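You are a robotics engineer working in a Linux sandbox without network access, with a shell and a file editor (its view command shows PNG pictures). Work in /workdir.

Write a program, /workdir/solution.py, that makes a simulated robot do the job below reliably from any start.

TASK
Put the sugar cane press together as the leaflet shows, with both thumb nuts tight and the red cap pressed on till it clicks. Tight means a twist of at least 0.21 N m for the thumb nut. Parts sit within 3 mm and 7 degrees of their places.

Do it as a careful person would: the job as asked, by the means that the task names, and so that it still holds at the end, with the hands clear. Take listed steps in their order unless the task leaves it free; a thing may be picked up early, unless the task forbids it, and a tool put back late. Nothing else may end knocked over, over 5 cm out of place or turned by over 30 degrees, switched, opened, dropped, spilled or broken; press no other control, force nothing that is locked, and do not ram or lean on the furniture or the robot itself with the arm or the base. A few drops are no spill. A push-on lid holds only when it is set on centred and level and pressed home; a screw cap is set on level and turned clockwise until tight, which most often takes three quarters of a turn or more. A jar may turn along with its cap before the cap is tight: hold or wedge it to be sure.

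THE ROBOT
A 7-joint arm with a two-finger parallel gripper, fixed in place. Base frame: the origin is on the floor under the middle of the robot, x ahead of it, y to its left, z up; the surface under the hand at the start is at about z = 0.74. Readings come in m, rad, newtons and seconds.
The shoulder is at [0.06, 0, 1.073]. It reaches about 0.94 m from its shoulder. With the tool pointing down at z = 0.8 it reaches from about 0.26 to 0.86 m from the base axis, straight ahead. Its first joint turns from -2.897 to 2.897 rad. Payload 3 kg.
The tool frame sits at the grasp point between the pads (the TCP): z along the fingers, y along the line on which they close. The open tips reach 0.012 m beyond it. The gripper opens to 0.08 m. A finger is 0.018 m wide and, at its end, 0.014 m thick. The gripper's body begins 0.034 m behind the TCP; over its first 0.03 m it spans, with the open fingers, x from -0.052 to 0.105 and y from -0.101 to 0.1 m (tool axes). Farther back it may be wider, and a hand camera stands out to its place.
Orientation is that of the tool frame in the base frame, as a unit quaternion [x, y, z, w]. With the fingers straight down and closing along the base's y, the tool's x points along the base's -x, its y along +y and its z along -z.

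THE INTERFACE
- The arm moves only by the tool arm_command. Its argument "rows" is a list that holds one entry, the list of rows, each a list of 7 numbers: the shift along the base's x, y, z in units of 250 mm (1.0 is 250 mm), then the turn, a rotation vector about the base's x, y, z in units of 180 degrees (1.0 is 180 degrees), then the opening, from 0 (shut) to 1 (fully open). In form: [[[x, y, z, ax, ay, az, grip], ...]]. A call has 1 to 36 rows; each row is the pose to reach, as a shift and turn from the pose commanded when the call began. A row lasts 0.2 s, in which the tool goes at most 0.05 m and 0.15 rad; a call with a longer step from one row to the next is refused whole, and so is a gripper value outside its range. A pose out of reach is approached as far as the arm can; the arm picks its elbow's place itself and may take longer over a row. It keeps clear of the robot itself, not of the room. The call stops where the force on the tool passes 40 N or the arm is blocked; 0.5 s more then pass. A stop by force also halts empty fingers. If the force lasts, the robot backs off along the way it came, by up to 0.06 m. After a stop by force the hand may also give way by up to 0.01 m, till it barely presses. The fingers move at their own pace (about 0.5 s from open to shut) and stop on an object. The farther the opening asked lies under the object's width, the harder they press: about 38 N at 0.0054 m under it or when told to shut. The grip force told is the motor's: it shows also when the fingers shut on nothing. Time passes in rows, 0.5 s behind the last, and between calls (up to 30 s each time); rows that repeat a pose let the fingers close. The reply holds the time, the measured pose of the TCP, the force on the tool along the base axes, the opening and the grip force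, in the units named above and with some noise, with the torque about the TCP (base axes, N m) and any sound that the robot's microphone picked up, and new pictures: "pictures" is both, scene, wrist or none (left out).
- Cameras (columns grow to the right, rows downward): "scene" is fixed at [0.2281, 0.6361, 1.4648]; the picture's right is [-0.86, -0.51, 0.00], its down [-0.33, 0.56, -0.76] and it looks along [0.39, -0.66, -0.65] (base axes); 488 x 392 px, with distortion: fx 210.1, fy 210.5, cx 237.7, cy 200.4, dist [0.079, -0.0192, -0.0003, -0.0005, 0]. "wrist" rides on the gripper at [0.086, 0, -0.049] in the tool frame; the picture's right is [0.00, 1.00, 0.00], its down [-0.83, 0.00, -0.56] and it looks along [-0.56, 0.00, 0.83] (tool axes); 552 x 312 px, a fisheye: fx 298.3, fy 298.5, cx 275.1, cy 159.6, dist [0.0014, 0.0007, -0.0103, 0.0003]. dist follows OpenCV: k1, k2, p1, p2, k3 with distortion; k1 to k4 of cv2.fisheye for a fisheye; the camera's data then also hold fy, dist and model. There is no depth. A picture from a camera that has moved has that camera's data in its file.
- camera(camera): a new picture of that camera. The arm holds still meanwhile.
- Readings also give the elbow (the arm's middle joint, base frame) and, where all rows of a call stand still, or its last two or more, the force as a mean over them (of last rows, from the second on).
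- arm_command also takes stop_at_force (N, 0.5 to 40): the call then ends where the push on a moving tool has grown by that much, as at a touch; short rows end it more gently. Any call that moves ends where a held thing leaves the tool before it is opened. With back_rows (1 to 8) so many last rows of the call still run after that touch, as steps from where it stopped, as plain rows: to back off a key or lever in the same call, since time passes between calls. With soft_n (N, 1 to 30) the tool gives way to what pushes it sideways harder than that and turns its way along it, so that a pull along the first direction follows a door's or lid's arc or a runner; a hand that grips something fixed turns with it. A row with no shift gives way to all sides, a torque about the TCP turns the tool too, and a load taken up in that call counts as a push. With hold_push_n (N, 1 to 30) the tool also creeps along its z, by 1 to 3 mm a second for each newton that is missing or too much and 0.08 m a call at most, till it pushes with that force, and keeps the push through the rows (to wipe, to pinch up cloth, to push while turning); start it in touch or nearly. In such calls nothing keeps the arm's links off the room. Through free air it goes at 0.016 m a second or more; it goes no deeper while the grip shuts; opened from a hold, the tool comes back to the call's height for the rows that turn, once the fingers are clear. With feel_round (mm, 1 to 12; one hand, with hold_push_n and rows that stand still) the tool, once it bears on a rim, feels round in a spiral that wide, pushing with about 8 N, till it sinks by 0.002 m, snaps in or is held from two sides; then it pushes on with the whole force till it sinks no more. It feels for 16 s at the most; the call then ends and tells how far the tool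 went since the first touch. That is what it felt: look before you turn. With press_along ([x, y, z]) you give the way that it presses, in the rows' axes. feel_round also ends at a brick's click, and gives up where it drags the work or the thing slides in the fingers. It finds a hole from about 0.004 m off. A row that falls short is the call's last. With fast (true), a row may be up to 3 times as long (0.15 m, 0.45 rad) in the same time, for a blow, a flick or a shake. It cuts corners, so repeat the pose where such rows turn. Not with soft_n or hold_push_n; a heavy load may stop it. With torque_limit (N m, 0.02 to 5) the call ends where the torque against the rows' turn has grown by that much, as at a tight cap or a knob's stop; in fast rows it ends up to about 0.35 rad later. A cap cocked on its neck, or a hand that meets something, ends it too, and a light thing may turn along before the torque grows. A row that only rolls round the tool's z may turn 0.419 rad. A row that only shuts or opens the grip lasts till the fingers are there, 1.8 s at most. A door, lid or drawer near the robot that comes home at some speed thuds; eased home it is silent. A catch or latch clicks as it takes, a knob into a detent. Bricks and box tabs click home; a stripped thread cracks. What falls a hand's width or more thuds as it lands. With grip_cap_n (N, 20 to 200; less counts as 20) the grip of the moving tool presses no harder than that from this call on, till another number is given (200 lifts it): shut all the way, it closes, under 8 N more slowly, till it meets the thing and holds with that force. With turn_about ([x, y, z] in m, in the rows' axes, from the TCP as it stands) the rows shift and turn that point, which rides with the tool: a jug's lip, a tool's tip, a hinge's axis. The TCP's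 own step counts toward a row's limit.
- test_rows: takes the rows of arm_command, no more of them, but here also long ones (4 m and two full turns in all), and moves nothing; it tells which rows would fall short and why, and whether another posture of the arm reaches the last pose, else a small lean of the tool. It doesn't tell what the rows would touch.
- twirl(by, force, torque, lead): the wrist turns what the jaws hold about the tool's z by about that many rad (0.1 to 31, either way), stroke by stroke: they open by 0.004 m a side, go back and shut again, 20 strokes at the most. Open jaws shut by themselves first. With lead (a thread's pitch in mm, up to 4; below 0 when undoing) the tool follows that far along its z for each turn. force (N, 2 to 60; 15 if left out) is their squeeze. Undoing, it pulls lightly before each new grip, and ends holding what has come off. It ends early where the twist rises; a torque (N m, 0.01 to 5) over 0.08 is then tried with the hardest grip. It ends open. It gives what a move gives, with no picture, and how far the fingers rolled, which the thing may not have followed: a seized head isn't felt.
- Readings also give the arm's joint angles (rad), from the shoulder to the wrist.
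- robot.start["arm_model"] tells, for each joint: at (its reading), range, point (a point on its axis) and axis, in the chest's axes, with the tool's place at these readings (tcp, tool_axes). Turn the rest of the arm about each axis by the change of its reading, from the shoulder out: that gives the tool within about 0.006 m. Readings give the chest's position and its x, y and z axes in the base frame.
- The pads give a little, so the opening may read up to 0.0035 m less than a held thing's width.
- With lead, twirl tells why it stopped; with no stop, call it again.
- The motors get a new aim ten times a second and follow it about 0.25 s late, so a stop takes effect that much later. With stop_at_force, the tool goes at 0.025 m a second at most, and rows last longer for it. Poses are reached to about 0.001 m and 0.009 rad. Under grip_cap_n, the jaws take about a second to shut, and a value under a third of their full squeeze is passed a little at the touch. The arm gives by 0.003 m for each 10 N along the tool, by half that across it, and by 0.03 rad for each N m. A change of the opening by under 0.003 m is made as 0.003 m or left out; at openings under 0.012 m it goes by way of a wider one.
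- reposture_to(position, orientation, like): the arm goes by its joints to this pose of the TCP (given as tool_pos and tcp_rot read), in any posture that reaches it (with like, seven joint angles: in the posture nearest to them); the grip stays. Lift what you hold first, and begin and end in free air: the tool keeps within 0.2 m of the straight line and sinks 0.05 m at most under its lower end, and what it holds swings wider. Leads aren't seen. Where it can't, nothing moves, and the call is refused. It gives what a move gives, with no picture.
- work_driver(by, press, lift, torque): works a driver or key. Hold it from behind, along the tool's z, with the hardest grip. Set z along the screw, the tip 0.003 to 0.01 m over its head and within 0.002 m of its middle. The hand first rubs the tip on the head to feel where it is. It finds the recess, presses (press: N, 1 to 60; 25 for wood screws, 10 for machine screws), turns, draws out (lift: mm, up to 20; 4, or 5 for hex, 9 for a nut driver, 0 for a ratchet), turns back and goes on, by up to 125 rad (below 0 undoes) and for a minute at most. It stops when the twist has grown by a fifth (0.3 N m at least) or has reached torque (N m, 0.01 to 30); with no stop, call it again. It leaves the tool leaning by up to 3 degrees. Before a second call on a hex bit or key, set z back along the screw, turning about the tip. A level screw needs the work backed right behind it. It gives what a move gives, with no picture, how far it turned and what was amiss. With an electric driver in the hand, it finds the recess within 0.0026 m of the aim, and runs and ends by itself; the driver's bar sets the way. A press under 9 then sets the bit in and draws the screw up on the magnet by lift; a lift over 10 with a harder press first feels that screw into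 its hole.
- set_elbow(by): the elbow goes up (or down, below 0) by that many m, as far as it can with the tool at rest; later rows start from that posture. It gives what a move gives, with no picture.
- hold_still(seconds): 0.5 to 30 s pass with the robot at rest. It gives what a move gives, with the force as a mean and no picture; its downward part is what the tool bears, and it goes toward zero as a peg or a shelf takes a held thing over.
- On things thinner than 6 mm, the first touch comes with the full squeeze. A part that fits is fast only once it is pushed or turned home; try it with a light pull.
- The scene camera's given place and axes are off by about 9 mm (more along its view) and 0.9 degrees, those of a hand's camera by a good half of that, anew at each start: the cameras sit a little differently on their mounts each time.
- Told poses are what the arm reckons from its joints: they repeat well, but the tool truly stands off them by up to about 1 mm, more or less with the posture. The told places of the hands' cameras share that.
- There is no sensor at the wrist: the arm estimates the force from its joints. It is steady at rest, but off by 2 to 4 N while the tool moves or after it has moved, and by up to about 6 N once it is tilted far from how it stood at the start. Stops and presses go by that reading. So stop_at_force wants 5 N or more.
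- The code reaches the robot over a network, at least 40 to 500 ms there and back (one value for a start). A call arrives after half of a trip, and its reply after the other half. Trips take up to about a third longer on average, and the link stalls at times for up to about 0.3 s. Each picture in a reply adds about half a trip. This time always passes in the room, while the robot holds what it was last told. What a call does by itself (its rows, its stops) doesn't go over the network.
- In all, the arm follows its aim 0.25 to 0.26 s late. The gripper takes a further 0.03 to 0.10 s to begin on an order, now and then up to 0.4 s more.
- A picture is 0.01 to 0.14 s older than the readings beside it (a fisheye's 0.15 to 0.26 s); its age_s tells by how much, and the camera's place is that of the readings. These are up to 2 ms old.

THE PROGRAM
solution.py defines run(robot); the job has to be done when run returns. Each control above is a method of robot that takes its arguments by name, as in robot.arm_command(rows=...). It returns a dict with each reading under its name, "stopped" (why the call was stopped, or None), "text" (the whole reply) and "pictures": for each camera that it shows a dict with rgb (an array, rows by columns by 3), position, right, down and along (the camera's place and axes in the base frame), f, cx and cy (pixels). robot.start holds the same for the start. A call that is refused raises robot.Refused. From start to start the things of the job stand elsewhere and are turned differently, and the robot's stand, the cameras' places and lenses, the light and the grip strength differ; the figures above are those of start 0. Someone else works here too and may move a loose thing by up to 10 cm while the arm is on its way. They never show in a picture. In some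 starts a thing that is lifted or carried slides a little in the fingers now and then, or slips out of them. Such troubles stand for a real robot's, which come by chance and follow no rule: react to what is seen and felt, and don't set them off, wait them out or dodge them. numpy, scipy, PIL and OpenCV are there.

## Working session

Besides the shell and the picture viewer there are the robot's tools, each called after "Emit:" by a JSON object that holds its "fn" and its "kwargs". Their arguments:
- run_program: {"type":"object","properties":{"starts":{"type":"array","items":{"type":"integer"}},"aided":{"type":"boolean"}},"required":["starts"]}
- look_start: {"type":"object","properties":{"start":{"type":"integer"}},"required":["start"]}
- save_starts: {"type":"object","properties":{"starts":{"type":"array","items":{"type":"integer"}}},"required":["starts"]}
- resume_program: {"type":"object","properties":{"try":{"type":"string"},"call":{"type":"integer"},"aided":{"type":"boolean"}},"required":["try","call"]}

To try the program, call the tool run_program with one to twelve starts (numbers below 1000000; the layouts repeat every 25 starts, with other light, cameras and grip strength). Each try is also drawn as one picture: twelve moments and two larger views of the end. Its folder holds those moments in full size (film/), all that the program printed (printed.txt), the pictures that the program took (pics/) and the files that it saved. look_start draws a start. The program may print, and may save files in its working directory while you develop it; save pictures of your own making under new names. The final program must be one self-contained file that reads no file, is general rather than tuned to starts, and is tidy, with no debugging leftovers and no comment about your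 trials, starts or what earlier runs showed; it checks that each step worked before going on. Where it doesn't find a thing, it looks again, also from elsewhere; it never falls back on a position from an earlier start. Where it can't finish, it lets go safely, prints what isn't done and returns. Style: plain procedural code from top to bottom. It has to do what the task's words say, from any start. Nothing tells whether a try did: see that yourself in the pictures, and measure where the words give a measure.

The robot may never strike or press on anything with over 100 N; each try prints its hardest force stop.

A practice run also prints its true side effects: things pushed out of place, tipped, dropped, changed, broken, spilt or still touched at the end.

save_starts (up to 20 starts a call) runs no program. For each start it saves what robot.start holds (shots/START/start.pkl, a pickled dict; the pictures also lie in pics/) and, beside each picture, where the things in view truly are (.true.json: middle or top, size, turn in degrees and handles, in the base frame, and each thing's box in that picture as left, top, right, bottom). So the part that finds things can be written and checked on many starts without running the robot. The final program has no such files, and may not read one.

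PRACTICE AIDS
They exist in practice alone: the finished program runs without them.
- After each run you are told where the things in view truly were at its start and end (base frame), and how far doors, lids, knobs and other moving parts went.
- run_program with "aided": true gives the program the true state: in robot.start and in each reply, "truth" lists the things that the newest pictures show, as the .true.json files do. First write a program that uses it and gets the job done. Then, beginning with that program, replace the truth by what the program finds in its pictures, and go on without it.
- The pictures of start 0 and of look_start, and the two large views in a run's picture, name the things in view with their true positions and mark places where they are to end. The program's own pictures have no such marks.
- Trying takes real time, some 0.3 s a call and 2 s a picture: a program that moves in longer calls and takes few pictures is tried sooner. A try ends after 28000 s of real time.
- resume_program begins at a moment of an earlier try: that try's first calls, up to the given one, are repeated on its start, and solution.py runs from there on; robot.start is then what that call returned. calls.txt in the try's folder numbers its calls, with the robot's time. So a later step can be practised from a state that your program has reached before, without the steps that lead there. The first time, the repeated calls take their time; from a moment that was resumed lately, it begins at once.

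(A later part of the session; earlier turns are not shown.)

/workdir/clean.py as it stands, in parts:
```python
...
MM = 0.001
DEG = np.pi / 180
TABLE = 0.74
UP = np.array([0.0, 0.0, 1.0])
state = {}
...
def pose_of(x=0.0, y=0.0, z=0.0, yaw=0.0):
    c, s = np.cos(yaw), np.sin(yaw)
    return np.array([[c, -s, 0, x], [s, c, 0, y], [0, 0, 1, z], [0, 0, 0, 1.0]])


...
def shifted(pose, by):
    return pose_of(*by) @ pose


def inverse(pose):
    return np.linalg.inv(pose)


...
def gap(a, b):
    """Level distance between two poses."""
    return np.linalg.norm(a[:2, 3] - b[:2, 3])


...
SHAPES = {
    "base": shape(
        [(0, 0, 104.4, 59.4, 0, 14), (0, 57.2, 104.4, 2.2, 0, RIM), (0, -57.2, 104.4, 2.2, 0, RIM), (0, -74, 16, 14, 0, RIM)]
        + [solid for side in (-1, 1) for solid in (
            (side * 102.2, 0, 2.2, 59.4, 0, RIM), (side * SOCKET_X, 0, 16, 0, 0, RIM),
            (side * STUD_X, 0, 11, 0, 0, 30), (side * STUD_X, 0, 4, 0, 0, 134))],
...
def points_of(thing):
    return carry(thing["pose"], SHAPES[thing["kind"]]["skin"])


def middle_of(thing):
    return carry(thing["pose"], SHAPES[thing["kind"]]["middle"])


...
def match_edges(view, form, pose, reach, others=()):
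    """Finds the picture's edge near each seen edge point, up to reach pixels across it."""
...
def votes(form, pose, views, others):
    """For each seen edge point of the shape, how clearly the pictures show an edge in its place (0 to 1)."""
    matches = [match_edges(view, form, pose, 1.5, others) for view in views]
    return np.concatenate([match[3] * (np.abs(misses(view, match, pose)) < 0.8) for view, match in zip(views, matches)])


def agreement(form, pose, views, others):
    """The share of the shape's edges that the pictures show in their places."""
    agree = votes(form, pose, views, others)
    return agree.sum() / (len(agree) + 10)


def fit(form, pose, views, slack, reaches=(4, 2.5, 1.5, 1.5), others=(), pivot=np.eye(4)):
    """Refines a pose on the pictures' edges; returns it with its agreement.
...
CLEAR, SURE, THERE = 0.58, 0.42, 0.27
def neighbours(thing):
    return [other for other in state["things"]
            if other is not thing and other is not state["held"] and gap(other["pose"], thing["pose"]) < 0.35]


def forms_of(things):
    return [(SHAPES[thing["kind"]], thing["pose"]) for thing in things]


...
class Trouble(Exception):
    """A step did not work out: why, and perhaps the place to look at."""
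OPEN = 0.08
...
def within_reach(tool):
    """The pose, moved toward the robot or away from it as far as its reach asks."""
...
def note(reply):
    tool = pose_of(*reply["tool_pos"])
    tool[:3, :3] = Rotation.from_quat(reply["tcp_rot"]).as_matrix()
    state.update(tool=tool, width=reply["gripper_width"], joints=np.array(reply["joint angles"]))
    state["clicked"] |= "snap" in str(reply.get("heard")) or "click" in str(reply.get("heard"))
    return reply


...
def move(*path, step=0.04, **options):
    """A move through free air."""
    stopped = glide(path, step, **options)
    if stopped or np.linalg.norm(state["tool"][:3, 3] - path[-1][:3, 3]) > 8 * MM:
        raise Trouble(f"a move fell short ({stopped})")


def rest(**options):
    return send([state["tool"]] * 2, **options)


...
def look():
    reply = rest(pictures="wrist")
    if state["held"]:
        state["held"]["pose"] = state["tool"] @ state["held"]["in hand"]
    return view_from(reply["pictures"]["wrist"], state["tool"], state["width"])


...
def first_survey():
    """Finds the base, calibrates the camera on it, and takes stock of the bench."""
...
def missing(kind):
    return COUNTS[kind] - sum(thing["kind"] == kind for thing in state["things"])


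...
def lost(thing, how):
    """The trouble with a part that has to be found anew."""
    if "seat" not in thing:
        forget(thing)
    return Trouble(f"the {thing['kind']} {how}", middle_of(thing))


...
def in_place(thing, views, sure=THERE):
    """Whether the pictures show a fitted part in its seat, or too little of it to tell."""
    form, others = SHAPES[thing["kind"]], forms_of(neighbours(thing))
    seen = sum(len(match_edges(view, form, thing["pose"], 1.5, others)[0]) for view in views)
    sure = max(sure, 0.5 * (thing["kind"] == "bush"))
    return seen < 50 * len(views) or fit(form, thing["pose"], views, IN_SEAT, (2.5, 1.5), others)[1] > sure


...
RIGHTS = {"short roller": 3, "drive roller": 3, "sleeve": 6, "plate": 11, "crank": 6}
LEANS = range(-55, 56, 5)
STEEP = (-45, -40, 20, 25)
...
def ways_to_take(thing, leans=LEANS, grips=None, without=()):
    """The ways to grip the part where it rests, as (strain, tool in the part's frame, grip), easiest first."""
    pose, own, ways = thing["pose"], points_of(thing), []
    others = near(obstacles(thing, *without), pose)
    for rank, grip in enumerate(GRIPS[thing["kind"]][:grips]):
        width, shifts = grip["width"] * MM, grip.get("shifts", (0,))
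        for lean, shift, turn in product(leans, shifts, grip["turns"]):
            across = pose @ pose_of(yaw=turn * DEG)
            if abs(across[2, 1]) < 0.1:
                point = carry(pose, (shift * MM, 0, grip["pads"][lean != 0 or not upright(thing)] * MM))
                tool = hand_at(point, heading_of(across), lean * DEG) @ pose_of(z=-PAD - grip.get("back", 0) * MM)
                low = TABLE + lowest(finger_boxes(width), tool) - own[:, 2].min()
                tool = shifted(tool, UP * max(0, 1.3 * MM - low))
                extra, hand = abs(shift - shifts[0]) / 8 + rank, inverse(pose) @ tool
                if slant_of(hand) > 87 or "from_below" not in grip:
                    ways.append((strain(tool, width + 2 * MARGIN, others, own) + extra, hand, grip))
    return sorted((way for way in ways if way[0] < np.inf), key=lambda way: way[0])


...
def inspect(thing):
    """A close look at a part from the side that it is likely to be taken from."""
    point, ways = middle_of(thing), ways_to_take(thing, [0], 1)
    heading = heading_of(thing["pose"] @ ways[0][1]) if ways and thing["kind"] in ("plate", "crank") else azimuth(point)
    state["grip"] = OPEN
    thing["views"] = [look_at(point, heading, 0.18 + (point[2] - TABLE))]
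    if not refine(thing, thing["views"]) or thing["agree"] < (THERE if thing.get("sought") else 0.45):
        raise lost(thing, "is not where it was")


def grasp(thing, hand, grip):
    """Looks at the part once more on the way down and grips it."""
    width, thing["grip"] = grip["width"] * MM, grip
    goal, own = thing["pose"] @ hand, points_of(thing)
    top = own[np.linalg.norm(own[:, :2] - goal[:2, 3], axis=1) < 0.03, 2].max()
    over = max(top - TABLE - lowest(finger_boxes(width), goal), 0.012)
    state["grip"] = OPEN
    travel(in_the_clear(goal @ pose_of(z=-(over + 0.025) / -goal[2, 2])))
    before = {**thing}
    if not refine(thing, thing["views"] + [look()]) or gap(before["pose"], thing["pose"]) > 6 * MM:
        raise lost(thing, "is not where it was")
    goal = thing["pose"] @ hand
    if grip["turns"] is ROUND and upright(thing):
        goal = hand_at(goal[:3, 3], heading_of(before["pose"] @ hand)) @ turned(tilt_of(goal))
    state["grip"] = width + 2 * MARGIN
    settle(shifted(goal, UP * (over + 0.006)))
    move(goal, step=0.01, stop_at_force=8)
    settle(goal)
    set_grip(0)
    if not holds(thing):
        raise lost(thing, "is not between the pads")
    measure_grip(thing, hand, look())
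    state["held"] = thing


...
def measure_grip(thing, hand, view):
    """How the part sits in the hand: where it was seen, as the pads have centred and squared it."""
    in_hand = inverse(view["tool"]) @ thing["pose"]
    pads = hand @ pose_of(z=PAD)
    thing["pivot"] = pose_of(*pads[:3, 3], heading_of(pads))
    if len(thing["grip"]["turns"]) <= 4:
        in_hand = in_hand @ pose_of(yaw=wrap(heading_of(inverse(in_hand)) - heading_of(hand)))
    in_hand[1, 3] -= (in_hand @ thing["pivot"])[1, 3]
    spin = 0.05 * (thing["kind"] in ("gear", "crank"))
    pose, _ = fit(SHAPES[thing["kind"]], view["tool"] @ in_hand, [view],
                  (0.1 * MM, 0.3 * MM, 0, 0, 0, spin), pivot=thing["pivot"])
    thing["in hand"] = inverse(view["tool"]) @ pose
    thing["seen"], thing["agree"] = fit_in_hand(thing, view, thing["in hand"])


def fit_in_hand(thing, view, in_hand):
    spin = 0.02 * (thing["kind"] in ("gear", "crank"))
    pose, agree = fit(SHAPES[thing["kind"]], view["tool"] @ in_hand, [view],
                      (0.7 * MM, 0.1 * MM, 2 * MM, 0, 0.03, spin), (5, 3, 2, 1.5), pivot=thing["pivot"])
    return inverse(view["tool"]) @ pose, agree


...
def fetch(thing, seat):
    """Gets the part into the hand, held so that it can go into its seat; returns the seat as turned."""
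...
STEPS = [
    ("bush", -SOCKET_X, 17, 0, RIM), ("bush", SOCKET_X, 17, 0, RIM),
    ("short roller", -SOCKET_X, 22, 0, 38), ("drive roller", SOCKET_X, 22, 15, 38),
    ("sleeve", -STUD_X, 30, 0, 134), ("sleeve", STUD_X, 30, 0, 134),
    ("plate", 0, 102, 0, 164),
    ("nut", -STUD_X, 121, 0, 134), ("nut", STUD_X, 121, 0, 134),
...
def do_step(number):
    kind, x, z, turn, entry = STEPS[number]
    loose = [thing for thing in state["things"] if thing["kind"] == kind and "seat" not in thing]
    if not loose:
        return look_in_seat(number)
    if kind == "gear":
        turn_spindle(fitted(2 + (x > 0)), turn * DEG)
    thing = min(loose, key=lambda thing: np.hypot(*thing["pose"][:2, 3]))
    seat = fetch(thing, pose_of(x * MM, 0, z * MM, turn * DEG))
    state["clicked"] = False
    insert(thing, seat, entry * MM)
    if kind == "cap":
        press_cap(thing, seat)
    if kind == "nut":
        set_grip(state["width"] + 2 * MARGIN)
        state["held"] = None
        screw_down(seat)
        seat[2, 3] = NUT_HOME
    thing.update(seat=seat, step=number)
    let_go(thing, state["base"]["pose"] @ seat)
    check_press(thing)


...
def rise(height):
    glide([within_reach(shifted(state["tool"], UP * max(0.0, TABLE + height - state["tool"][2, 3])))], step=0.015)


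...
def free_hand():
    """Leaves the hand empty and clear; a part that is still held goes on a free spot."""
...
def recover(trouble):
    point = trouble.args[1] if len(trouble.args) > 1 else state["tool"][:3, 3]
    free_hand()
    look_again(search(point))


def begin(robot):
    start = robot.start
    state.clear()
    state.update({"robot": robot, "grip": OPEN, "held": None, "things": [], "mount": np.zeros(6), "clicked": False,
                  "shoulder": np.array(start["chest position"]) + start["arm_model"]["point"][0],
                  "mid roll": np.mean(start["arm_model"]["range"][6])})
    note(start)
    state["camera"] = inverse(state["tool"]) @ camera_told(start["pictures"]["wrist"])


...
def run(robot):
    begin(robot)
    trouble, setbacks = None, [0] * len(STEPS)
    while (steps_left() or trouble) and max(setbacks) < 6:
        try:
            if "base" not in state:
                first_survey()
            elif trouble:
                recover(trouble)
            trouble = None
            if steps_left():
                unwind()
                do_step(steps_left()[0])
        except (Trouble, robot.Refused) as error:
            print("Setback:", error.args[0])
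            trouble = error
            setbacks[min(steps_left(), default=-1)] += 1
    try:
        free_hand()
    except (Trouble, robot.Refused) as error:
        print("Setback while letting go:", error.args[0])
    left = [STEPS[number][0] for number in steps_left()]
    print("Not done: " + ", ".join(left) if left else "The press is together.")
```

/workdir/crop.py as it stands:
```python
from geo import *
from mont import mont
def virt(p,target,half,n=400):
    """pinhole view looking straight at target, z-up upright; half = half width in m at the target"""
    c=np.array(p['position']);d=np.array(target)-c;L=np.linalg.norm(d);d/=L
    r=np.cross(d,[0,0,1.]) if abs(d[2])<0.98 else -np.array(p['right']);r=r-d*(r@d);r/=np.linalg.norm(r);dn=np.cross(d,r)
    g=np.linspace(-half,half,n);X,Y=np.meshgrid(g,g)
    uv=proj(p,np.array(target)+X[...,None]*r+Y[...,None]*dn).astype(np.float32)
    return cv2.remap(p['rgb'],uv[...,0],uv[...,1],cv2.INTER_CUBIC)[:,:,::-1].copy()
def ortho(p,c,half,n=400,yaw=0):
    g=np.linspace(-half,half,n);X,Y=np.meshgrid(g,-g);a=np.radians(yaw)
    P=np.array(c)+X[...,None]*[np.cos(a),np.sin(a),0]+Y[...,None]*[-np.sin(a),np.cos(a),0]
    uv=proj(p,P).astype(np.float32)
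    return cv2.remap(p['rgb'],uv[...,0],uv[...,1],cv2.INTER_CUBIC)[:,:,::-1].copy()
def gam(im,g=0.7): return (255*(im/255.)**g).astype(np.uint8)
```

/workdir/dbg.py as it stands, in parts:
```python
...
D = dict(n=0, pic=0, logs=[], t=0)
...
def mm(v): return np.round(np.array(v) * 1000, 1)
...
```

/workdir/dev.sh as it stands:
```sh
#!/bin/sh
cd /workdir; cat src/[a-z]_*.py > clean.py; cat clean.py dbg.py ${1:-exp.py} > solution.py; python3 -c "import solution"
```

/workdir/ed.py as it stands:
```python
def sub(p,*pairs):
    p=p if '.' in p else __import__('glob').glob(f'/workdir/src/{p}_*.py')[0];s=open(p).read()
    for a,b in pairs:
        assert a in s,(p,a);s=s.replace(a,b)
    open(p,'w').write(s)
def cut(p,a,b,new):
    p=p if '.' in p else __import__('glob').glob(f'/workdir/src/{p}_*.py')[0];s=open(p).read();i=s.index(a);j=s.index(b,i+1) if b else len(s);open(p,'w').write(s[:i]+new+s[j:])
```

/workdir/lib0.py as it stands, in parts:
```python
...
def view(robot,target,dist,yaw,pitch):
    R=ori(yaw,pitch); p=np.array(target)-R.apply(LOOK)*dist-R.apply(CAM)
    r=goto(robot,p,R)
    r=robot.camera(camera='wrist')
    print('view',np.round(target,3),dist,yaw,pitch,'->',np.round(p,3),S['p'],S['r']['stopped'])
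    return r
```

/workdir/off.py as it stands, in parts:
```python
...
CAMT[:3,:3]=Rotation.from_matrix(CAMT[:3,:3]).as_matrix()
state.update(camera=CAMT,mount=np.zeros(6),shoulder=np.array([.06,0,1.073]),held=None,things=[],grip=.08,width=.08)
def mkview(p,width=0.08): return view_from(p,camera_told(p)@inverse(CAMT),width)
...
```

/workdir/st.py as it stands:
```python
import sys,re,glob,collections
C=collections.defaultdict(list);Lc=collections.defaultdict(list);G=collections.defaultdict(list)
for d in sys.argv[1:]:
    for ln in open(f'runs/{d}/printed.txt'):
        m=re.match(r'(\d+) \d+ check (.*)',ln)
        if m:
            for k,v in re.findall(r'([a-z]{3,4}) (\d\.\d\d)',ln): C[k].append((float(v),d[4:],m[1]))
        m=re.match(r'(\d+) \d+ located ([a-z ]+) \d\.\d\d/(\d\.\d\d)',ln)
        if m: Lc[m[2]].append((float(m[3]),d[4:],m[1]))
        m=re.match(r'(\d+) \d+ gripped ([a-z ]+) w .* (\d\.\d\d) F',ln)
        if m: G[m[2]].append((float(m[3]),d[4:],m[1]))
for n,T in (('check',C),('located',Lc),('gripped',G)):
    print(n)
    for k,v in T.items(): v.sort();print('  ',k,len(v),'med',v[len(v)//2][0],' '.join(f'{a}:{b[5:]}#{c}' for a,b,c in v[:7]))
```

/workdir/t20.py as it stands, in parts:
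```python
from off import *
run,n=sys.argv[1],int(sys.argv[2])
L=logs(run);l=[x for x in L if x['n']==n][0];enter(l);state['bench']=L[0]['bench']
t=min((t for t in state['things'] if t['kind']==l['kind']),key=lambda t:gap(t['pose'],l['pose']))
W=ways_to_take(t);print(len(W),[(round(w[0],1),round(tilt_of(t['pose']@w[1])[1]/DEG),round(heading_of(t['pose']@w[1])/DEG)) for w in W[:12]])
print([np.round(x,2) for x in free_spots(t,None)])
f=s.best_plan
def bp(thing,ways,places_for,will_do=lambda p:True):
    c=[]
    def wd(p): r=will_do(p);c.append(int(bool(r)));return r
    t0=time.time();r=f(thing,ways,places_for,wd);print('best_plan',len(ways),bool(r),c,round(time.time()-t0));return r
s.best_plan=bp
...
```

```bash
cd /workdir && python3 st.py $(ls runs | grep ^033_) 2>&1 | cut -c1-170; grep -n -B3 -A3 "is not where it was" runs/033_*/printed.txt | grep -E "located|stock" | cut -c6-170
```

```text
check
   bush 42 med 0.8 0.67:106#30 0.73:102#25 0.75:106#22 0.76:106#22 0.76:107#25 0.76:108#22 0.76:113#17
   shor 73 med 0.75 0.57:106#38 0.57:109#53 0.57:110#126 0.59:109#63 0.6:106#46 0.6:108#80 0.6:109#37
   driv 83 med 0.64 0.42:106#95 0.42:110#105 0.43:109#37 0.43:109#93 0.44:109#63 0.46:108#59 0.46:116#93
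   slee 26 med 0.77 0.63:108#59 0.64:109#45 0.68:115#49 0.69:106#58 0.7:106#46 0.72:102#41 0.72:113#41
   plat 70 med 0.71 0.54:106#104 0.54:106#86 0.57:106#112 0.57:109#114 0.58:109#106 0.58:109#93 0.59:101#123
   nut 91 med 0.63 0.29:106#104 0.41:106#112 0.41:109#106 0.42:109#114 0.48:106#86 0.5:102#93 0.5:107#93
   gear 69 med 0.82 0.53:106#112 0.53:109#114 0.63:102#101 0.63:105#139 0.63:116#101 0.64:101#123 0.64:106#120
   cran 20 med 0.59 0.38:106#120 0.39:109#122 0.47:106#112 0.5:115#118 0.52:102#110 0.55:109#114 0.56:105#147
   cap 10 med 0.78 0.62:113#125 0.73:110#126 0.76:106#120 0.76:116#114 0.78:101#131 0.78:115#118 0.8:102#110
located
   bush 75 med 0.82 0.25:111#16 0.66:111#11 0.67:109#10 0.69:106#2 0.69:106#3 0.72:108#11 0.72:111#18
   drive roller 32 med 0.65 0.5:109#31 0.51:109#96 0.53:101#41 0.57:109#27 0.58:108#31 0.59:113#27 0.6:109#26
   short roller 27 med 0.68 0.49:106#23 0.51:109#18 0.54:108#23 0.55:110#82 0.62:106#24 0.62:113#18 0.63:101#32
   sleeve 52 med 0.74 0.5:105#52 0.53:106#39 0.6:102#34 0.6:106#51 0.61:108#52 0.61:116#34 0.62:105#51
   plate 24 med 0.78 0.67:108#61 0.68:109#55 0.69:113#51 0.71:105#69 0.72:106#59 0.73:105#65 0.73:115#51
   nut 54 med 0.62 0.06:108#82 0.4:108#73 0.42:108#70 0.44:106#77 0.49:108#84 0.5:106#79 0.5:113#60
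   gear 44 med 0.79 0.56:109#87 0.61:109#100 0.7:105#115 0.71:116#87 0.72:105#106 0.72:105#120 0.72:106#89
   crank 26 med 0.72 0.64:106#106 0.65:110#107 0.66:115#99 0.67:109#108 0.68:102#95 0.68:106#105 0.68:107#99
   cap 26 med 0.64 0.53:106#114 0.53:109#116 0.54:115#112 0.58:107#108 0.59:113#118 0.6:115#107 0.61:101#125
gripped
   bush 36 med 0.81 0.28:111#48 0.29:111#40 0.3:111#36 0.3:111#44 0.31:111#52 0.33:111#56 0.66:106#4
   drive roller 18 med 0.73 0.09:109#97 0.16:113#91 0.17:113#95 0.23:101#106 0.55:109#32 0.62:109#28 0.63:108#33
   short roller 16 med 0.77 0.1:105#98 0.1:110#83 0.11:115#79 0.17:110#87 0.24:101#93 0.7:116#20 0.73:106#25
   sleeve 26 med 0.68 0.54:102#44 0.55:101#50 0.57:115#44 0.59:102#36 0.59:110#36 0.6:108#49 0.6:108#54
   plate 12 med 0.72 0.57:105#71 0.59:106#61 0.65:108#62 0.65:113#52 0.69:115#52 0.71:101#66 0.72:102#52
   nut 23 med 0.72 0.43:108#86 0.45:113#62 0.5:109#66 0.6:109#79 0.69:106#71 0.69:115#70 0.7:110#70
   gear 22 med 0.7 0.51:109#101 0.52:109#88 0.56:105#116 0.63:113#99 0.65:106#90 0.65:107#79 0.67:105#121
   crank 13 med 0.71 0.43:107#101 0.55:105#134 0.55:109#109 0.63:105#129 0.63:110#108 0.67:110#113 0.71:101#118
   cap 13 med 0.54 0.45:116#109 0.46:105#142 0.48:115#108 0.48:115#113 0.5:113#120 0.53:102#104 0.54:106#115
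033_start106/printed.txt-91-77 728 located nut 0.45/0.44 d [0.5 0.2] 0
033_start106/printed.txt-94-78 743 stock base cpu 0 missing [] nut 0.67 [ 786.3 -138.4    8.8] up 1.00 yaw 0
033_start106/printed.txt-95-79 748 located nut 0.49/0.50 d [-0.1  0.4] 0
033_start106/printed.txt-96-80 756 located nut 0.61/0.67 d [-0.4 -0. ] 0
033_start108/printed.txt-70-70 436 located nut 0.42/0.42 d [-0.1  0.3] 0
033_start108/printed.txt-74-72 452 stock base cpu 0 missing [] nut 0.68 [684.3 -14.4   8.8] up 1.00 yaw 0
033_start108/printed.txt-75-73 459 located nut 0.40/0.40 d [0.4 0.2] 0
033_start108/printed.txt-92-81 694 located nut 0.53/0.52 d [-0.9 -0.5] 0
033_start108/printed.txt-93-82 697 located nut 0.29/0.06 d [ 0.4 -0.5] 0
033_start108/printed.txt-96-83 711 stock base cpu 0 missing [] nut 0.60 [851.5 165.4   8.8] up 1.00 yaw 0
033_start108/printed.txt-97-84 715 located nut 0.49/0.49 d [-0.9 -0.4] 0
033_start108/printed.txt-98-85 721 located nut 0.60/0.61 d [0.2 0.5] 0
033_start111/printed.txt-23-16 222 located bush 0.31/0.25 d [-25.3   4.1] -0 up -0.0
033_start111/printed.txt-27-17 239 stock base cpu 5 missing [] drive roller 0.69 [554.6 411.9  22.2] up 0.00 yaw 151; bush 0.70 [451.6 350.9  14. ] up 0.00 yaw 179
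033_start111/printed.txt-28-18 250 located bush 0.72/0.72 d [-0.4  0.4] 1 up 0.0
```

```bash
cd /workdir && cat t16.py; python3 - <<'E'
from ed import *
sub('g',("LEANS = range(-55, 56, 5)","LEANS = (*range(-55, 56, 5), -3, 3)"),
("""                extra, hand = abs(shift - shifts[0]) / 8 + rank, inverse(pose) @ tool
""","""                tried = sum(gap(tool, old) < 0.012 and np.abs(tool - old).max() < 0.4 for old in state["tried"])
                extra, hand = abs(shift - shifts[0]) / 8 + rank + 2 * tried, inverse(pose) @ tool
"""),
('''    """The ways to grip the part where it rests, as (strain, tool in the part's frame, grip), easiest first."""''',
 '''    """The ways to grip the part where it rests, as (strain, tool in the part's frame, grip), easiest first.

    A grip that has been tried in this step already counts as harder.
    """'''),
("""    goal, own = thing["pose"] @ hand, points_of(thing)
""","""    goal, own = thing["pose"] @ hand, points_of(thing)
    state["tried"].append(goal)
"""),
("""    spin = 0.05 * (thing["kind"] in ("gear", "crank"))
    pose, _ = fit(SHAPES[thing["kind"]], view["tool"] @ in_hand, [view],
                  (0.1 * MM, 0.3 * MM, 0, 0, 0, spin), pivot=thing["pivot"])
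    thing["in hand"] = inverse(view["tool"]) @ pose
    thing["seen"], thing["agree"] = fit_in_hand(thing, view, thing["in hand"])
""","""    spin = 0.05 * (thing["kind"] in ("gear", "crank"))
    form, others = SHAPES[thing["kind"]], forms_of(neighbours(thing))
    pose, _ = fit(form, view["tool"] @ in_hand, [view], (0.1 * MM, 0.3 * MM, 0, 0, 0, spin), others=others, pivot=thing["pivot"])
    thing["in hand"] = inverse(view["tool"]) @ pose
    if edges_shown(form, pose, [view], others) < 0.6 * edges_shown(form, pose, [view], ()):
        thing["seen"], thing["agree"] = thing["in hand"], SURE
    else:
        thing["seen"], thing["agree"] = fit_in_hand(thing, view, thing["in hand"], others)
"""),
("def fit_in_hand(thing, view, in_hand):","def fit_in_hand(thing, view, in_hand, others=()):"),
("(5, 3, 2, 1.5), pivot=thing[\"pivot\"])","(5, 3, 2, 1.5), others, thing[\"pivot\"])"),
("""        raise lost(thing, "is not where it was")


def grasp""","""        raise lost(thing, "does not show clearly where it was")


def grasp"""))
sub('c',("def agreement(form","""def edges_shown(form, pose, views, others):
    \"\"\"How many of the shape's edge points lie open to view in the pictures.\"\"\"
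    return len(votes(form, pose, views, others))


def agreement(form"""))
sub('f',("""    seen = sum(len(match_edges(view, form, thing["pose"], 1.5, others)[0]) for view in views)
""","""    hidden = edges_shown(form, thing["pose"], views, others) < 50 * len(views)
"""),("return seen < 50 * len(views) or fit","return hidden or fit"))
sub('h',("""    thing.update(seat=seat, step=number)
""","""    thing.update(seat=seat, step=number)
    state["tried"] = []
"""),('"things": [], "mount"','"things": [], "tried": [], "mount"'),("max(setbacks) < 6","max(setbacks) < 8"))
sub('off.py',("held=None,things=[],","held=None,things=[],tried=[],"))
E
cat src/[a-z]_*.py > clean.py; timeout 500 python3 t20.py 033_start108 88
```

```text
# planner check for fallen parts in true scenes
from off import *
S=pickle.load(open('scenes.pkl','rb'))
def one(a):
    st,num,tilt,seed=a
    T=[dict(t) for t in S[st][:-1]];state.update(things=T,base=T[0],bench=S[st][-1]);b=T[0]['pose'];out=[];t0=time.time();rng=np.random.default_rng(seed)
    ln=lambda P:round(tilt_of(P)[1]/DEG)
    for n,(kind,x,z,turn,entry) in enumerate(STEPS):
        thing=min([t for t in T if t['kind']==kind and 'seat' not in t],key=lambda t:np.hypot(*t['pose'][:2,3]));seat=pose_of(x*MM,0,z*MM,turn*DEG)
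        if n==num: break
        if kind=='nut': seat[2,3]=.114
        thing['seat']=seat;thing['pose']=b@seat
    c=middle_of(thing)[:2]
    for _ in range(100):
        thing['pose']=resting(kind,tilt,pose_of(*(c+rng.normal(0,.035,2)),TABLE,rng.uniform(0,6.28)))
        if not any(inside(o,points_of(thing),-1*MM).any() or inside(thing,points_of(o),-1*MM).any() for o in T if o is not thing): break
    r=np.hypot(*thing['pose'][:2,3])
    def g(o,hand,grip): o['_h']=hand;o['_l']=ln(o['pose']@hand);o['_w']=grip['width']
    def sd(o,place): o['pose']=at_rest(o['kind'],place);out.append(f"{'' if o is thing else '['+o['kind']+']'}w{o['_w']} {o['_l']}>{ln(place@o['_h'])} {lean_of(place):.0f}")
    s.grasp=g;s.set_down=sd;s.inspect=lambda t:None;thing['agree']=1
    try: fetch(thing,seat);res='ok'
    except Trouble as e: res=f'FAIL at {np.round(middle_of(thing)[:2],3)} ways {len(ways_to_take(thing))}'
    return f"L{st%25} {kind} {tilt} s{seed} r{r:.2f} {time.time()-t0:.0f}s {res}: "+"; ".join(out)
if __name__=='__main__':
    from multiprocessing import Pool
    cv2.setNumThreads(1)
    cases=eval(sys.argv[1]);K=list(S)
    A=[(K[(i*7+j*3)%len(K)],n,t,i*100+j) for j,(n,t) in enumerate(cases) for i in range(int(sys.argv[2]))]
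    for r in Pool(2).imap(one,A): print(r,flush=True)
13 [(np.float64(8.4), -3, 40), (np.float64(8.4), -3, -20), (np.float64(8.7), -3, -30), (np.float64(9.0), -3, 30), (np.float64(9.1), -3, -10), (np.float64(9.3), 3, 140), (np.float64(9.3), -3, -40), (np.float64(9.4), -3, 40), (np.float64(9.4), -3, -20), (np.float64(9.7), -3, -30), (np.float64(10.1), -3, -10), (np.float64(10.2), 3, 140)]
[array([0.65, 0.37]), array([0.75, 0.05]), array([0.55, 0.35]), array([0.59, 0.45]), array([0.45, 0.33])]
90 False
best_plan 13 True [1] 2
180 True
```

```bash
cd /workdir && cat exp_drop2.py; ls runs | sed 's/_start/ /' | awk '{a[$1]=a[$1]" "$2} END {for (k in a) print k":"a[k]}' | sort | tail -16; grep -l "left the tool" runs/*/printed.txt | wc -l; for f in $(grep -l "left the tool" runs/*/printed.txt); do grep -A2 "stop.*left the tool" $f | grep forget | awk -v f=$f '{print substr(f,6,12), $2}'; done | awk '{a[$1]=a[$1]" "$2} END {for (k in a) print k":"a[k]}' | sort
```

```text
NAMES = {'bush': 'brass bush', 'sleeve': 'spacer sleeve', 'gear': 'gear wheel', 'plate': 'top plate', 'nut': 'thumb nut', 'cap': 'spindle cap'}
@wrapped(inspect)
def _(f, t):
    try: f(t)
    finally:
        T = D["reply"].get("truth") or []; T = T["things"] if isinstance(T, dict) else T
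        c = [x for x in T if x["name"] == NAMES.get(t["kind"], t["kind"]) and "centre" in x]
        if c and D.get("dropped"):
            x = min(c, key=lambda x: np.linalg.norm(np.array(x["centre"][:2]) - middle_of(t)[:2]))
            print("  true", mm(np.array(x["centre"]) - (0, 0, TABLE)), "tilt", x.get("tilt"), "| mine", where(t))
def experiment(robot):
    begin(robot); first_survey(); rng = np.random.default_rng(int(state["base"]["pose"][0, 3] * 1e6))
    for n in rng.permutation([0, 7, 9, 11, 12, 6])[:5]:
        kind, x, z, turn, entry = STEPS[n]; seat = pose_of(x * MM, 0, z * MM, turn * DEG); D["dropped"] = False; trouble = None; last = None
        for k in range(6):
            try:
                if trouble: recover(trouble)
                trouble = None
                loose = [t for t in state["things"] if t["kind"] == kind]
                if not loose or missing(kind): print("RESULT missing", kind); break
                thing = min(loose, key=lambda t: np.hypot(*t["pose"][:2, 3]) if last is None else gap(t["pose"], last))
                fetch(thing, seat); last = thing["pose"]
                if D["dropped"]:
                    print("RESULT ok", kind, k); rise(0.06); free_hand(); break
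                a = rng.uniform(0, 6.28); v = np.array([np.cos(a), np.sin(a), 0]) * rng.uniform(.01, .03); h = rng.uniform(.01, .04)
                rows = [[*((v * k + UP * z) / .25), 0, 0, 0, g] for k, z, g in ((0, h, 0), (1, h + .025, 1), (2, h + .05, 1), (2.5, h + .07, 1), (2.5, h + .09, 1))]
                state["grip"] = OPEN; note(robot.arm_command(rows=[rows])); print("DROP", kind, where(thing)); D["dropped"] = True
                raise Trouble("dropped")
            except (Trouble, robot.Refused) as e:
                print("Setback:", e.args[0]); trouble = e
        else: print("RESULT fail", kind); free_hand()
018: 3
019: 1 2 6
020: 6
021: 6
022: 4
023: 4
024: 24 6
025: 24 3
026: 50 53 54 62 64 74
027: 1 11 13 15 5 7 8 9
028: 12 14 16 17
029: 14
030: 14
031: 14
032: 14
033: 101 102 105 106 107 108 109 110 111 113 115 116
10
026_start62/: short
026_start74/: crank
028_start14/: cap
033_start105: sleeve plate gear
033_start106: sleeve
033_start108: nut
033_start109: drive
033_start111: bush drive
```

```bash
cd /workdir && (timeout 560 python3 t16.py '[(0,90),(0,180),(2,90),(4,90),(7,90),(7,180),(9,180),(12,90),(12,180)]' 3 2>&1 | cut -c1-150)
```

```text
L0 bush 90 s0 r0.58 19s ok: [sleeve]w22 0>0 0; w28 0>0 90; w28 -15>50 25
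L14 bush 90 s100 r0.79 7s ok: w28 0>0 90; w28 -25>50 15
L4 bush 90 s200 r0.72 1s ok: w28 -15>50 25
L5 bush 180 s1 r0.55 9s ok: w28 45>-30 105; w28 -15>50 25
L22 bush 180 s101 r0.60 13s ok: w28 -25>45 110; w28 -15>50 25
L10 bush 180 s201 r0.62 62s ok: [sleeve]w22 0>0 0; [drive roller]w8 0>0 0; w28 45>-25 110; w28 -15>50 25
L12 short roller 90 s2 r0.78 4s ok: w11 0>0 90
L1 short roller 90 s102 r0.76 6s ok: w11 0>0 90
L16 short roller 90 s202 r0.96 0s FAIL at [0.93 0.31] ways 0: 
L21 sleeve 90 s3 r0.62 2s ok: w22 45>-45 0
L8 sleeve 90 s103 r0.68 2s ok: w22 35>-50 5
L24 sleeve 90 s203 r0.39 1s ok: w22 35>-50 5
L0 nut 90 s4 r0.46 2s ok: w30 -25>45 20
L14 nut 90 s104 r0.56 2s ok: w30 -25>45 20
L4 nut 90 s204 r0.86 1s ok: w30 -25>45 20
L5 nut 180 s5 r0.49 9s ok: w30 45>-25 110; w30 -25>45 20
L22 nut 180 s105 r0.83 5s ok: w30 -25>45 110; w30 -25>45 20
L10 nut 180 s205 r0.71 16s ok: w30 -25>45 110; w30 -20>45 25
L12 gear 180 s6 r0.54 13s ok: w55 -25>55 100; w24 55>-30 5
L1 gear 180 s106 r0.74 9s ok: w55 -25>55 100; w24 -25>55 10
L16 gear 180 s206 r0.45 12s ok: w55 -25>55 100; w24 55>-30 5
L21 cap 90 s7 r0.66 2s ok: w22 -25>45 20
L8 cap 90 s107 r0.87 1s ok: w22 -25>45 20
L24 cap 90 s207 r0.93 0s FAIL at [ 0.89 -0.3 ] ways 0: 
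L0 cap 180 s8 r0.81 4s ok: w22 45>-25 110; w22 -25>45 20
L14 cap 180 s108 r0.90 3s ok: w22 -25>45 110; w22 -20>45 25
L4 cap 180 s208 r0.75 10s ok: w22 45>-25 110; w22 -25>45 20
```

```bash
cd /workdir && cat > exp_drop3.py <<'E'
NAMES = {'bush': 'brass bush', 'sleeve': 'spacer sleeve', 'gear': 'gear wheel', 'plate': 'top plate', 'nut': 'thumb nut', 'cap': 'spindle cap'}
def tell(kind, at):
    T = D["reply"].get("truth") or []; T = T["things"] if isinstance(T, dict) else T
    c = [x for x in T if x["name"] == NAMES.get(kind, kind) and "centre" in x]
    if c:
        x = min(c, key=lambda x: np.linalg.norm(np.array(x["centre"][:2]) - at[:2]))
        print("  TRUE", kind, mm(np.array(x["centre"]) - (0, 0, TABLE)), "tilt", x.get("tilt"), "moved", round(np.linalg.norm(np.array(x["centre"][:2]) - at[:2]) * 1000))
def experiment(robot):
    begin(robot); first_survey(); rng = np.random.default_rng(int(state["base"]["pose"][0, 3] * 1e6))
    for n, count in ((11, 4), (9, 3), (6, 2)):
        kind, x, z, turn, entry = STEPS[n]; seat = pose_of(x * MM, 0, z * MM, turn * DEG); trouble = None; last = None; drops = 0
        for k in range(count + 4):
            try:
                if trouble: recover(trouble)
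                trouble = None
                loose = [t for t in state["things"] if t["kind"] == kind]
                if not loose or missing(kind): print("RESULT missing", kind); break
                thing = min(loose, key=lambda t: np.hypot(*t["pose"][:2, 3]) if last is None else gap(t["pose"], last))
                fetch(thing, seat); last = thing["pose"]; state["tried"] = []
                if drops == count:
                    print("RESULT ok", kind, k); rise(0.06); free_hand(); break
                a = rng.uniform(0, 6.28); v = np.array([np.cos(a), np.sin(a), 0]) * rng.uniform(0, .015); h = rng.uniform(.07, .15); w = rng.uniform(-.035, .035)
                move(within_reach(shifted(state["tool"], UP * h)))
                rows = [[*((v * k + UP * z) / .25), 0, 0, w * k, g] for k, z, g in ((0, .02, 0), (1, .04, 1), (2, .06, 1), (2.5, .07, 1), (2.5, .07, 1))]
                state["grip"] = OPEN; note(robot.arm_command(rows=[rows])); print("DROP", kind, round(h * 1000)); drops += 1
                rest(); look(); tell(kind, middle_of({**thing, "pose": last})); thing["pose"] = last
                raise Trouble("dropped")
            except (Trouble, robot.Refused) as e:
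                print("Setback:", e.args[0]); trouble = e
        else: print("RESULT fail", kind); free_hand()
E
./dev.sh exp_drop3.py
```

```text
(no output)
```

Emit:
{"fn": "run_program", "kwargs": {"starts": [18,19,20,21], "aided": true}}

```text
start 18: the program ran to its end; ended at 559 s after 296 calls; force stops 0; side effects: cp gear1 was dropped, not set down; cp plate was dropped, not set down; cp crank was dropped, not set down; picture: runs/034_start18/film.png
truly, at the start (base frame, m): cane press base middle [0.706, 0.095, 0.807], turned 4.0 degrees; brass bush middle [0.641, 0.407, 0.75], turned -146.0 degrees; short roller middle [0.58, 0.283, 0.798], turned -109.0 degrees; spacer sleeve middle [0.646, 0.485, 0.776], turned -46.0 degrees; gear wheel middle [0.702, -0.038, 0.752], turned -107.0 degrees; brass bush middle [0.538, 0.045, 0.75], turned -148.0 degrees; drive roller middle [0.51, 0.406, 0.811], turned 43.0 degrees; spacer sleeve middle [0.607, 0.359, 0.776], turned 13.0 degrees; gear wheel middle [0.623, -0.228, 0.752], turned 26.0 degrees; top plate middle [0.452, -0.154, 0.746], turned 11.0 degrees; crank middle [0.74, -0.17, 0.771], turned -68.0 degrees; thumb nut middle [0.47, 0.085, 0.747], turned -37.0 degrees; thumb nut middle [0.743, -0.335, 0.747], turned -63.0 degrees; spindle cap middle [0.81, -0.14, 0.748], turned -91.0 degrees
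truly, at the end (base frame, m): cane press base middle [0.706, 0.095, 0.807], turned 4.0 degrees; brass bush middle [0.641, 0.407, 0.75], turned -146.0 degrees; short roller middle [0.58, 0.283, 0.798], turned -109.0 degrees; spacer sleeve middle [0.646, 0.485, 0.776], turned -46.0 degrees; gear wheel middle [0.702, -0.038, 0.752], turned -107.0 degrees; brass bush middle [0.538, 0.045, 0.75], turned -148.0 degrees; drive roller middle [0.51, 0.406, 0.811], turned 43.0 degrees; spacer sleeve middle [0.607, 0.359, 0.776], turned 13.0 degrees; gear wheel middle [0.606, -0.31, 0.752], turned 20.0 degrees; top plate middle [0.388, -0.289, 0.746], turned 0.0 degrees; crank middle [0.684, -0.133, 0.752], turned -49.0 degrees; thumb nut middle [0.47, 0.085, 0.747], turned -37.0 degrees; thumb nut middle [0.743, -0.335, 0.747], turned -63.0 degrees; spindle cap middle [0.81, -0.14, 0.748], turned -91.0 degrees
50.8 -156.5    6. ] up 1.00 yaw 10
  * joints [ 1.5 -0.2 -1.9  2.6 -0.3  0.5 -0.3]
38 496 located plate 0.87/0.87 d [ 0.  -0.1] -0
39 498 located plate 0.87/0.81 d [-0. -0.] -0
  * joints [ 2.  -0.5 -2.6  2.5 -1.   0.3  0.2]
40 507 gripped plate w 39.8 lean 0 0.85 F 28 at [-0.2 -0.2 13.7]
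DROP plate 101
  TRUE plate [ 450. -157.    6.] tilt 0 moved 1
Setback: dropped
  forget plate [ 450.8 -156.7    6. ] up 1.00 yaw 10 w 79.8
41 529 stock base cpu 0 missing [] plate 0.90 [ 449.9 -156.8    6. ] up 1.00 yaw 10
  * joints [ 1.3 -0.3 -1.8  2.6 -0.6  0.6 -0.1]
42 534 located plate 0.84/0.84 d [-0.3 -0.3] -0
43 537 located plate 0.83/0.86 d [ 0.4 -0.1] -0
  * joints [ 1.8 -0.6 -2.4  2.5 -1.2  0.4  0.3]
44 546 gripped plate w 39.8 lean 0 0.85 F 28 at [ 0.3 -0.2 14.4]
RESULT ok plate 2
45 553 held plate 0.87 d [-0.1  0.   0.1] rot [ 0.   0.1 -0. ]  
  * joints [ 1.5 -0.6 -2.4  2.5 -1.1  0.4  0. ]
46 559 set down plate [ 387.3 -288.6    6. ] up 1.00 yaw 0 tilt 0 lean 0
END 559 cpu 58
real 852

start 19: the program ran to its end; ended at 940 s after 395 calls; force stops 0; side effects: cp gear1 was dropped, not set down; cp crank was dropped, not set down; picture: runs/034_start19/film.png
truly, at the start (base frame, m): cane press base middle [0.522, 0.017, 0.807], turned 178.0 degrees; brass bush middle [0.529, 0.364, 0.75], turned -84.0 degrees; short roller middle [0.624, 0.219, 0.798], turned -84.0 degrees; spacer sleeve middle [0.573, 0.123, 0.776], turned 176.0 degrees; gear wheel middle [0.784, -0.15, 0.752], turned 4.0 degrees; brass bush middle [0.587, 0.282, 0.75], turned -28.0 degrees; drive roller middle [0.769, 0.374, 0.811], turned 35.0 degrees; spacer sleeve middle [0.675, 0.276, 0.776], turned 32.0 degrees; gear wheel middle [0.707, -0.026, 0.752], turned 51.0 degrees; top plate middle [0.648, -0.218, 0.746], turned -113.0 degrees; crank middle [0.764, 0.093, 0.771], turned 180.0 degrees; thumb nut middle [0.786, -0.295, 0.747], turned -136.0 degrees; thumb nut middle [0.875, -0.213, 0.747], turned 46.0 degrees; spindle cap middle [0.78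, -0.241, 0.748], turned -19.0 degrees
truly, at the end (base frame, m): cane press base middle [0.522, 0.017, 0.807], turned 178.0 degrees; brass bush middle [0.529, 0.364, 0.75], turned -84.0 degrees; short roller middle [0.624, 0.219, 0.798], turned -84.0 degrees; spacer sleeve middle [0.573, 0.123, 0.776], turned 176.0 degrees; gear wheel middle [0.784, -0.15, 0.752], turned 4.0 degrees; brass bush middle [0.587, 0.282, 0.75], turned -27.0 degrees; drive roller middle [0.769, 0.374, 0.811], turned 35.0 degrees; spacer sleeve middle [0.675, 0.276, 0.776], turned 32.0 degrees; gear wheel middle [0.764, 0.025, 0.752], turned -60.0 degrees; top plate middle [0.585, -0.395, 0.746], turned 180.0 degrees; crank middle [0.395, 0.234, 0.771], turned 70.0 degrees; thumb nut middle [0.786, -0.295, 0.747], turned -136.0 degrees; thumb nut middle [0.875, -0.213, 0.747], turned 46.0 degrees; mug middle [0.94, -0.53, 0.787], turned -50.0 degrees; lime middle [0.97, -0.42, 0.763], turned -90.0 degrees
lt 0 moved 1
Setback: dropped
  forget plate [ 657.8 -279.5    6. ] up 1.00 yaw 70 w 79.9
73 866 base base 0.76 d [-0.4  0.3] 0.06
74 866 stock base cpu 0 missing [] plate 0.78 [ 658.3 -280.     6. ] up 1.00 yaw 70
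75 870 located plate 0.82/0.82 d [0.3 0.2] -0
76 873 located plate 0.77/0.68 d [-0.2 -0.2] -0
77 880 gripped plate w 40.0 lean -0 0.78 F 35 at [-0.3  0.4 13.8]
  * 884 heard thud
DROP plate 79
  TRUE plate [ 657. -279.    6.] tilt 0 moved 2
Setback: dropped
  forget plate [ 658.4 -280.     6. ] up 1.00 yaw 70 w 79.9
78 908 base base 0.78 d [ 0.2 -0.8] -0.11
79 908 stock base cpu 1 missing [] plate 0.77 [ 657.  -279.1    6. ] up 1.00 yaw 68
80 913 located plate 0.76/0.77 d [-0.1  0.1] -0
81 916 located plate 0.75/0.69 d [-0.1 -0.4] 0
82 923 gripped plate w 40.0 lean 0 0.78 F 34 at [ 0.   0.1 13.9]
RESULT ok plate 3
83 933 held plate 0.87 d [-0.1  0.1  0.2] rot [-0. -0.  0.]  
84 940 set down plate [ 583.6 -394.4    6. ] up 1.00 yaw 0 tilt 0 lean -0
END 940 cpu 132
real 1203

start 20: the program ran to its end; ended at 1448 s after 711 calls; force stops 0; side effects: cp gear0 was dropped, not set down; cp plate was dropped, not set down; picture: runs/034_start20/film.png
truly, at the start (base frame, m): cane press base middle [0.634, 0.103, 0.807], turned -88.0 degrees; brass bush middle [0.465, -0.017, 0.75], turned 33.0 degrees; short roller middle [0.521, 0.475, 0.798], turned -150.0 degrees; spacer sleeve middle [0.498, 0.242, 0.776], turned -137.0 degrees; gear wheel middle [0.709, -0.213, 0.752], turned -178.0 degrees; brass bush middle [0.758, 0.159, 0.75], turned -70.0 degrees; drive roller middle [0.643, 0.525, 0.811], turned -110.0 degrees; spacer sleeve middle [0.657, 0.328, 0.776], turned 139.0 degrees; gear wheel middle [0.823, -0.278, 0.752], turned 50.0 degrees; top plate middle [0.432, -0.252, 0.746], turned -141.0 degrees; crank middle [0.778, -0.036, 0.771], turned -130.0 degrees; thumb nut middle [0.476, -0.111, 0.747], turned 73.0 degrees; thumb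 nut middle [0.58, -0.263, 0.747], turned -82.0 degrees; spindle cap middle [0.655, -0.064, 0.748], turned -38.0 degrees
truly, at the end (base frame, m): cane press base middle [0.634, 0.103, 0.807], turned -88.0 degrees; brass bush middle [0.465, -0.017, 0.75], turned 33.0 degrees; short roller middle [0.521, 0.475, 0.798], turned -150.0 degrees; spacer sleeve middle [0.498, 0.242, 0.776], turned -137.0 degrees; brass bush middle [0.758, 0.159, 0.75], turned -70.0 degrees; drive roller middle [0.643, 0.525, 0.811], turned -110.0 degrees; spacer sleeve middle [0.657, 0.328, 0.776], turned 139.0 degrees; top plate middle [0.43, -0.414, 0.746], turned -180.0 degrees; crank middle [0.679, -0.325, 0.752], turned -133.0 degrees; thumb nut middle [0.476, -0.111, 0.747], turned 73.0 degrees; thumb nut middle [0.58, -0.263, 0.747], turned -82.0 degrees; spindle cap middle [0.655, -0.064, 0.748], turned -38.0 degrees
42; crank 0.19 0.13 [712.3 132.5  36. ] up 1.00 yaw 23; crank 0.17 0.11 [668.7  15.2  36. ] up 1.00 yaw -121; crank 0.14 0.10 [715.5 158.   36. ] up 1.00 yaw 6
  * joints [-1.9 -0.9  1.8  1.7  0.9  1.3  0.8]
77 1416 base base 0.84 d [0.  0.3] 0.01
78 1416 stock base cpu 1 missing ['crank']  DOUBT crank 0.28 0.19 [634.    0.4  36. ] up 1.00 yaw -42; crank 0.17 0.11 [668.1   7.7  36. ] up 1.00 yaw -120; crank 0.16 0.11 [717.4 151.9  36. ] up 1.00 yaw 1; crank 0.14 0.10 [724.7 233.9  36. ] up 1.00 yaw 61
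  * joints [-2.3 -0.4  1.9  2.5  0.8  0.7 -1.8]
79 1424 located plate 0.79/0.80 d [-0.1 -0.3] -0
80 1427 located plate 0.81/0.79 d [0.1 0.2] -0
81 1433 gripped plate w 39.8 lean 0 0.63 F 42 at [ 0.3  0.2 13.5]
RESULT ok plate 2
  * joints [-2.5 -0.7  2.1  2.4  1.2  0.7 -2.1]
82 1442 held plate 0.77 d [-0.1  0.   0.2] rot [-0.  -0.2  0. ]  
  * joints [-2.9 -1.2  2.   2.   1.4  1.  -1.6]
83 1448 set down plate [ 430.1 -413.7    6. ] up 1.00 yaw 0 tilt 0 lean -0
END 1448 cpu 168
real 1769

start 21: the program ran to its end; ended at 1431 s after 762 calls; force stops 0; side effects: none; picture: runs/034_start21/film.png
truly, at the start (base frame, m): cane press base middle [0.638, 0.098, 0.807], turned -94.0 degrees; brass bush middle [0.71, -0.052, 0.75], turned 148.0 degrees; short roller middle [0.827, 0.466, 0.798], turned 108.0 degrees; spacer sleeve middle [0.727, 0.239, 0.776], turned 12.0 degrees; gear wheel middle [0.817, -0.244, 0.752], turned 161.0 degrees; brass bush middle [0.58, 0.378, 0.75], turned -35.0 degrees; drive roller middle [0.678, 0.57, 0.811], turned -141.0 degrees; spacer sleeve middle [0.483, 0.345, 0.776], turned -20.0 degrees; gear wheel middle [0.794, 0.074, 0.752], turned -94.0 degrees; top plate middle [0.448, 0.044, 0.746], turned -76.0 degrees; crank middle [0.732, -0.143, 0.771], turned 174.0 degrees; thumb nut middle [0.542, -0.058, 0.747], turned 17.0 degrees; thumb nut middle [0.807, -0.072, 0.747], turned 151.0 degrees; spindle cap middle [0.627, -0.224, 0.748], turned 86.0 degrees
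truly, at the end (base frame, m): cane press base middle [0.638, 0.098, 0.807], turned -94.0 degrees; short roller middle [0.827, 0.466, 0.798], turned 108.0 degrees; spacer sleeve middle [0.727, 0.239, 0.776], turned 12.0 degrees; gear wheel middle [0.817, -0.244, 0.752], turned 161.0 degrees; brass bush middle [0.58, 0.378, 0.75], turned -35.0 degrees; drive roller middle [0.678, 0.57, 0.811], turned -141.0 degrees; spacer sleeve middle [0.483, 0.345, 0.776], turned -20.0 degrees; gear wheel middle [0.495, -0.182, 0.752], turned -70.0 degrees; top plate middle [0.335, -0.321, 0.746], turned -180.0 degrees; crank middle [0.803, -0.125, 0.752], turned 167.0 degrees; thumb nut middle [0.542, -0.058, 0.747], turned 17.0 degrees; spindle cap middle [0.627, -0.224, 0.748], turned 86.0 degrees
.8 -103.3   22. ] up 1.00 yaw 117; crank 0.25 0.20 [ 766.4 -128.8   22. ] up 1.00 yaw 138; crank 0.23 0.16 [678.  -14.3  36. ] up 1.00 yaw -22; crank 0.16 0.12 [686.4  -4.5  36. ] up 1.00 yaw -65
96 1399 base base 0.77 d [-0.2  0.5] 0.02
97 1399 stock base cpu 3 missing ['crank']  DOUBT crank 0.31 0.25 [ 765.9 -137.1   22. ] up 1.00 yaw 149; crank 0.31 0.22 [ 762.9 -113.6   22. ] up 1.00 yaw 121; crank 0.22 0.17 [698.2  -2.6  36. ] up 1.00 yaw -89; crank 0.15 0.12 [678.8  -4.   36. ] up 1.00 yaw -56
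  * joints [-1.1 -0.2  1.3  2.8  0.4  0.5 -2. ]
98 1407 located plate 0.73/0.73 d [-0. -0.] 0
99 1410 located plate 0.69/0.67 d [ 0.1 -0.6] 0
100 1416 gripped plate w 39.9 lean 0 0.69 F 28 at [ 0.   0.1 13.1]
RESULT ok plate 2
  * joints [-2.  -0.4  2.3  2.7  0.9  0.3 -2.3]
101 1425 held plate 0.76 d [ 0.2 -0.1  0.1] rot [-0.   0.2  0. ]  
  * joints [-2.7 -1.   2.1  2.5  1.5  0.8 -1.8]
102 1431 set down plate [ 334.  -321.6    6. ] up 1.00 yaw -0 tilt 0 lean -0
END 1431 cpu 197
real 1824
```

```bash
cd /workdir; for s in 18 19 20 21; do echo == $s; grep -E "TRUE|RESULT|DROP" runs/034_start$s/printed.txt | tr -s ' ' | paste -sd'|' | sed 's/|DROP/\nDROP/g' | cut -c1-130; done
```

```text
== 18
DROP crank 109| TRUE crank [ 684. -133. 12.] tilt 86 moved 80|RESULT missing crank
DROP gear 146| TRUE gear [ 625. -228. 12.] tilt 0 moved 1
DROP gear 132| TRUE gear [ 624. -229. 12.] tilt 0 moved 2
DROP gear 120| TRUE gear [ 625. -231. 12.] tilt 0 moved 3|RESULT ok gear 3
DROP plate 124| TRUE plate [ 451. -157. 6.] tilt 0 moved 3
DROP plate 101| TRUE plate [ 450. -157. 6.] tilt 0 moved 1|RESULT ok plate 2
== 19
DROP crank 78| TRUE crank [424. 229. 31.] tilt 0 moved 22
DROP crank 129| TRUE crank [460. 237. 31.] tilt 0 moved 52
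DROP crank 92| TRUE crank [475. 244. 31.] tilt 0 moved 32
DROP crank 126| TRUE crank [542. 273. 43.] tilt 15 moved 88|RESULT ok crank 7
DROP gear 101| TRUE gear [707. -26. 12.] tilt 0 moved 1
DROP gear 80| TRUE gear [709. -25. 12.] tilt 0 moved 3
DROP gear 108| TRUE gear [708. -25. 12.] tilt 0 moved 1|RESULT ok gear 3
DROP plate 117| TRUE plate [ 659. -280. 6.] tilt 0 moved 1
DROP plate 79| TRUE plate [ 657. -279. 6.] tilt 0 moved 2|RESULT ok plate 3
== 20
RESULT missing crank
DROP gear 91| TRUE gear [ 710. -213. 12.] tilt 0 moved 0
DROP gear 111| TRUE gear [ 711. -213. 12.] tilt 0 moved 1
DROP gear 113| TRUE gear [ 716. -214. 12.] tilt 0 moved 5|RESULT ok gear 4
DROP plate 94| TRUE plate [ 435. -253. 6.] tilt 0 moved 3
DROP plate 131| TRUE plate [ 434. -251. 6.] tilt 0 moved 1|RESULT ok plate 2
== 21
DROP crank 83| TRUE crank [ 731. -143. 31.] tilt 0 moved 15
DROP crank 107| TRUE crank [ 803. -125. 12.] tilt 86 moved 89|RESULT missing crank
DROP gear 80| TRUE gear [793. 73. 12.] tilt 0 moved 2
DROP gear 147| TRUE gear [796. 74. 12.] tilt 0 moved 3
DROP gear 123| TRUE gear [791. 75. 12.] tilt 0 moved 6|RESULT ok gear 3|RESULT ok gear 4
DROP plate 109| TRUE plate [448. 45. 6.] tilt 0 moved 2
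DROP plate 73| TRUE plate [444. 43. 6.] tilt 0 moved 4|RESULT ok plate 2
```

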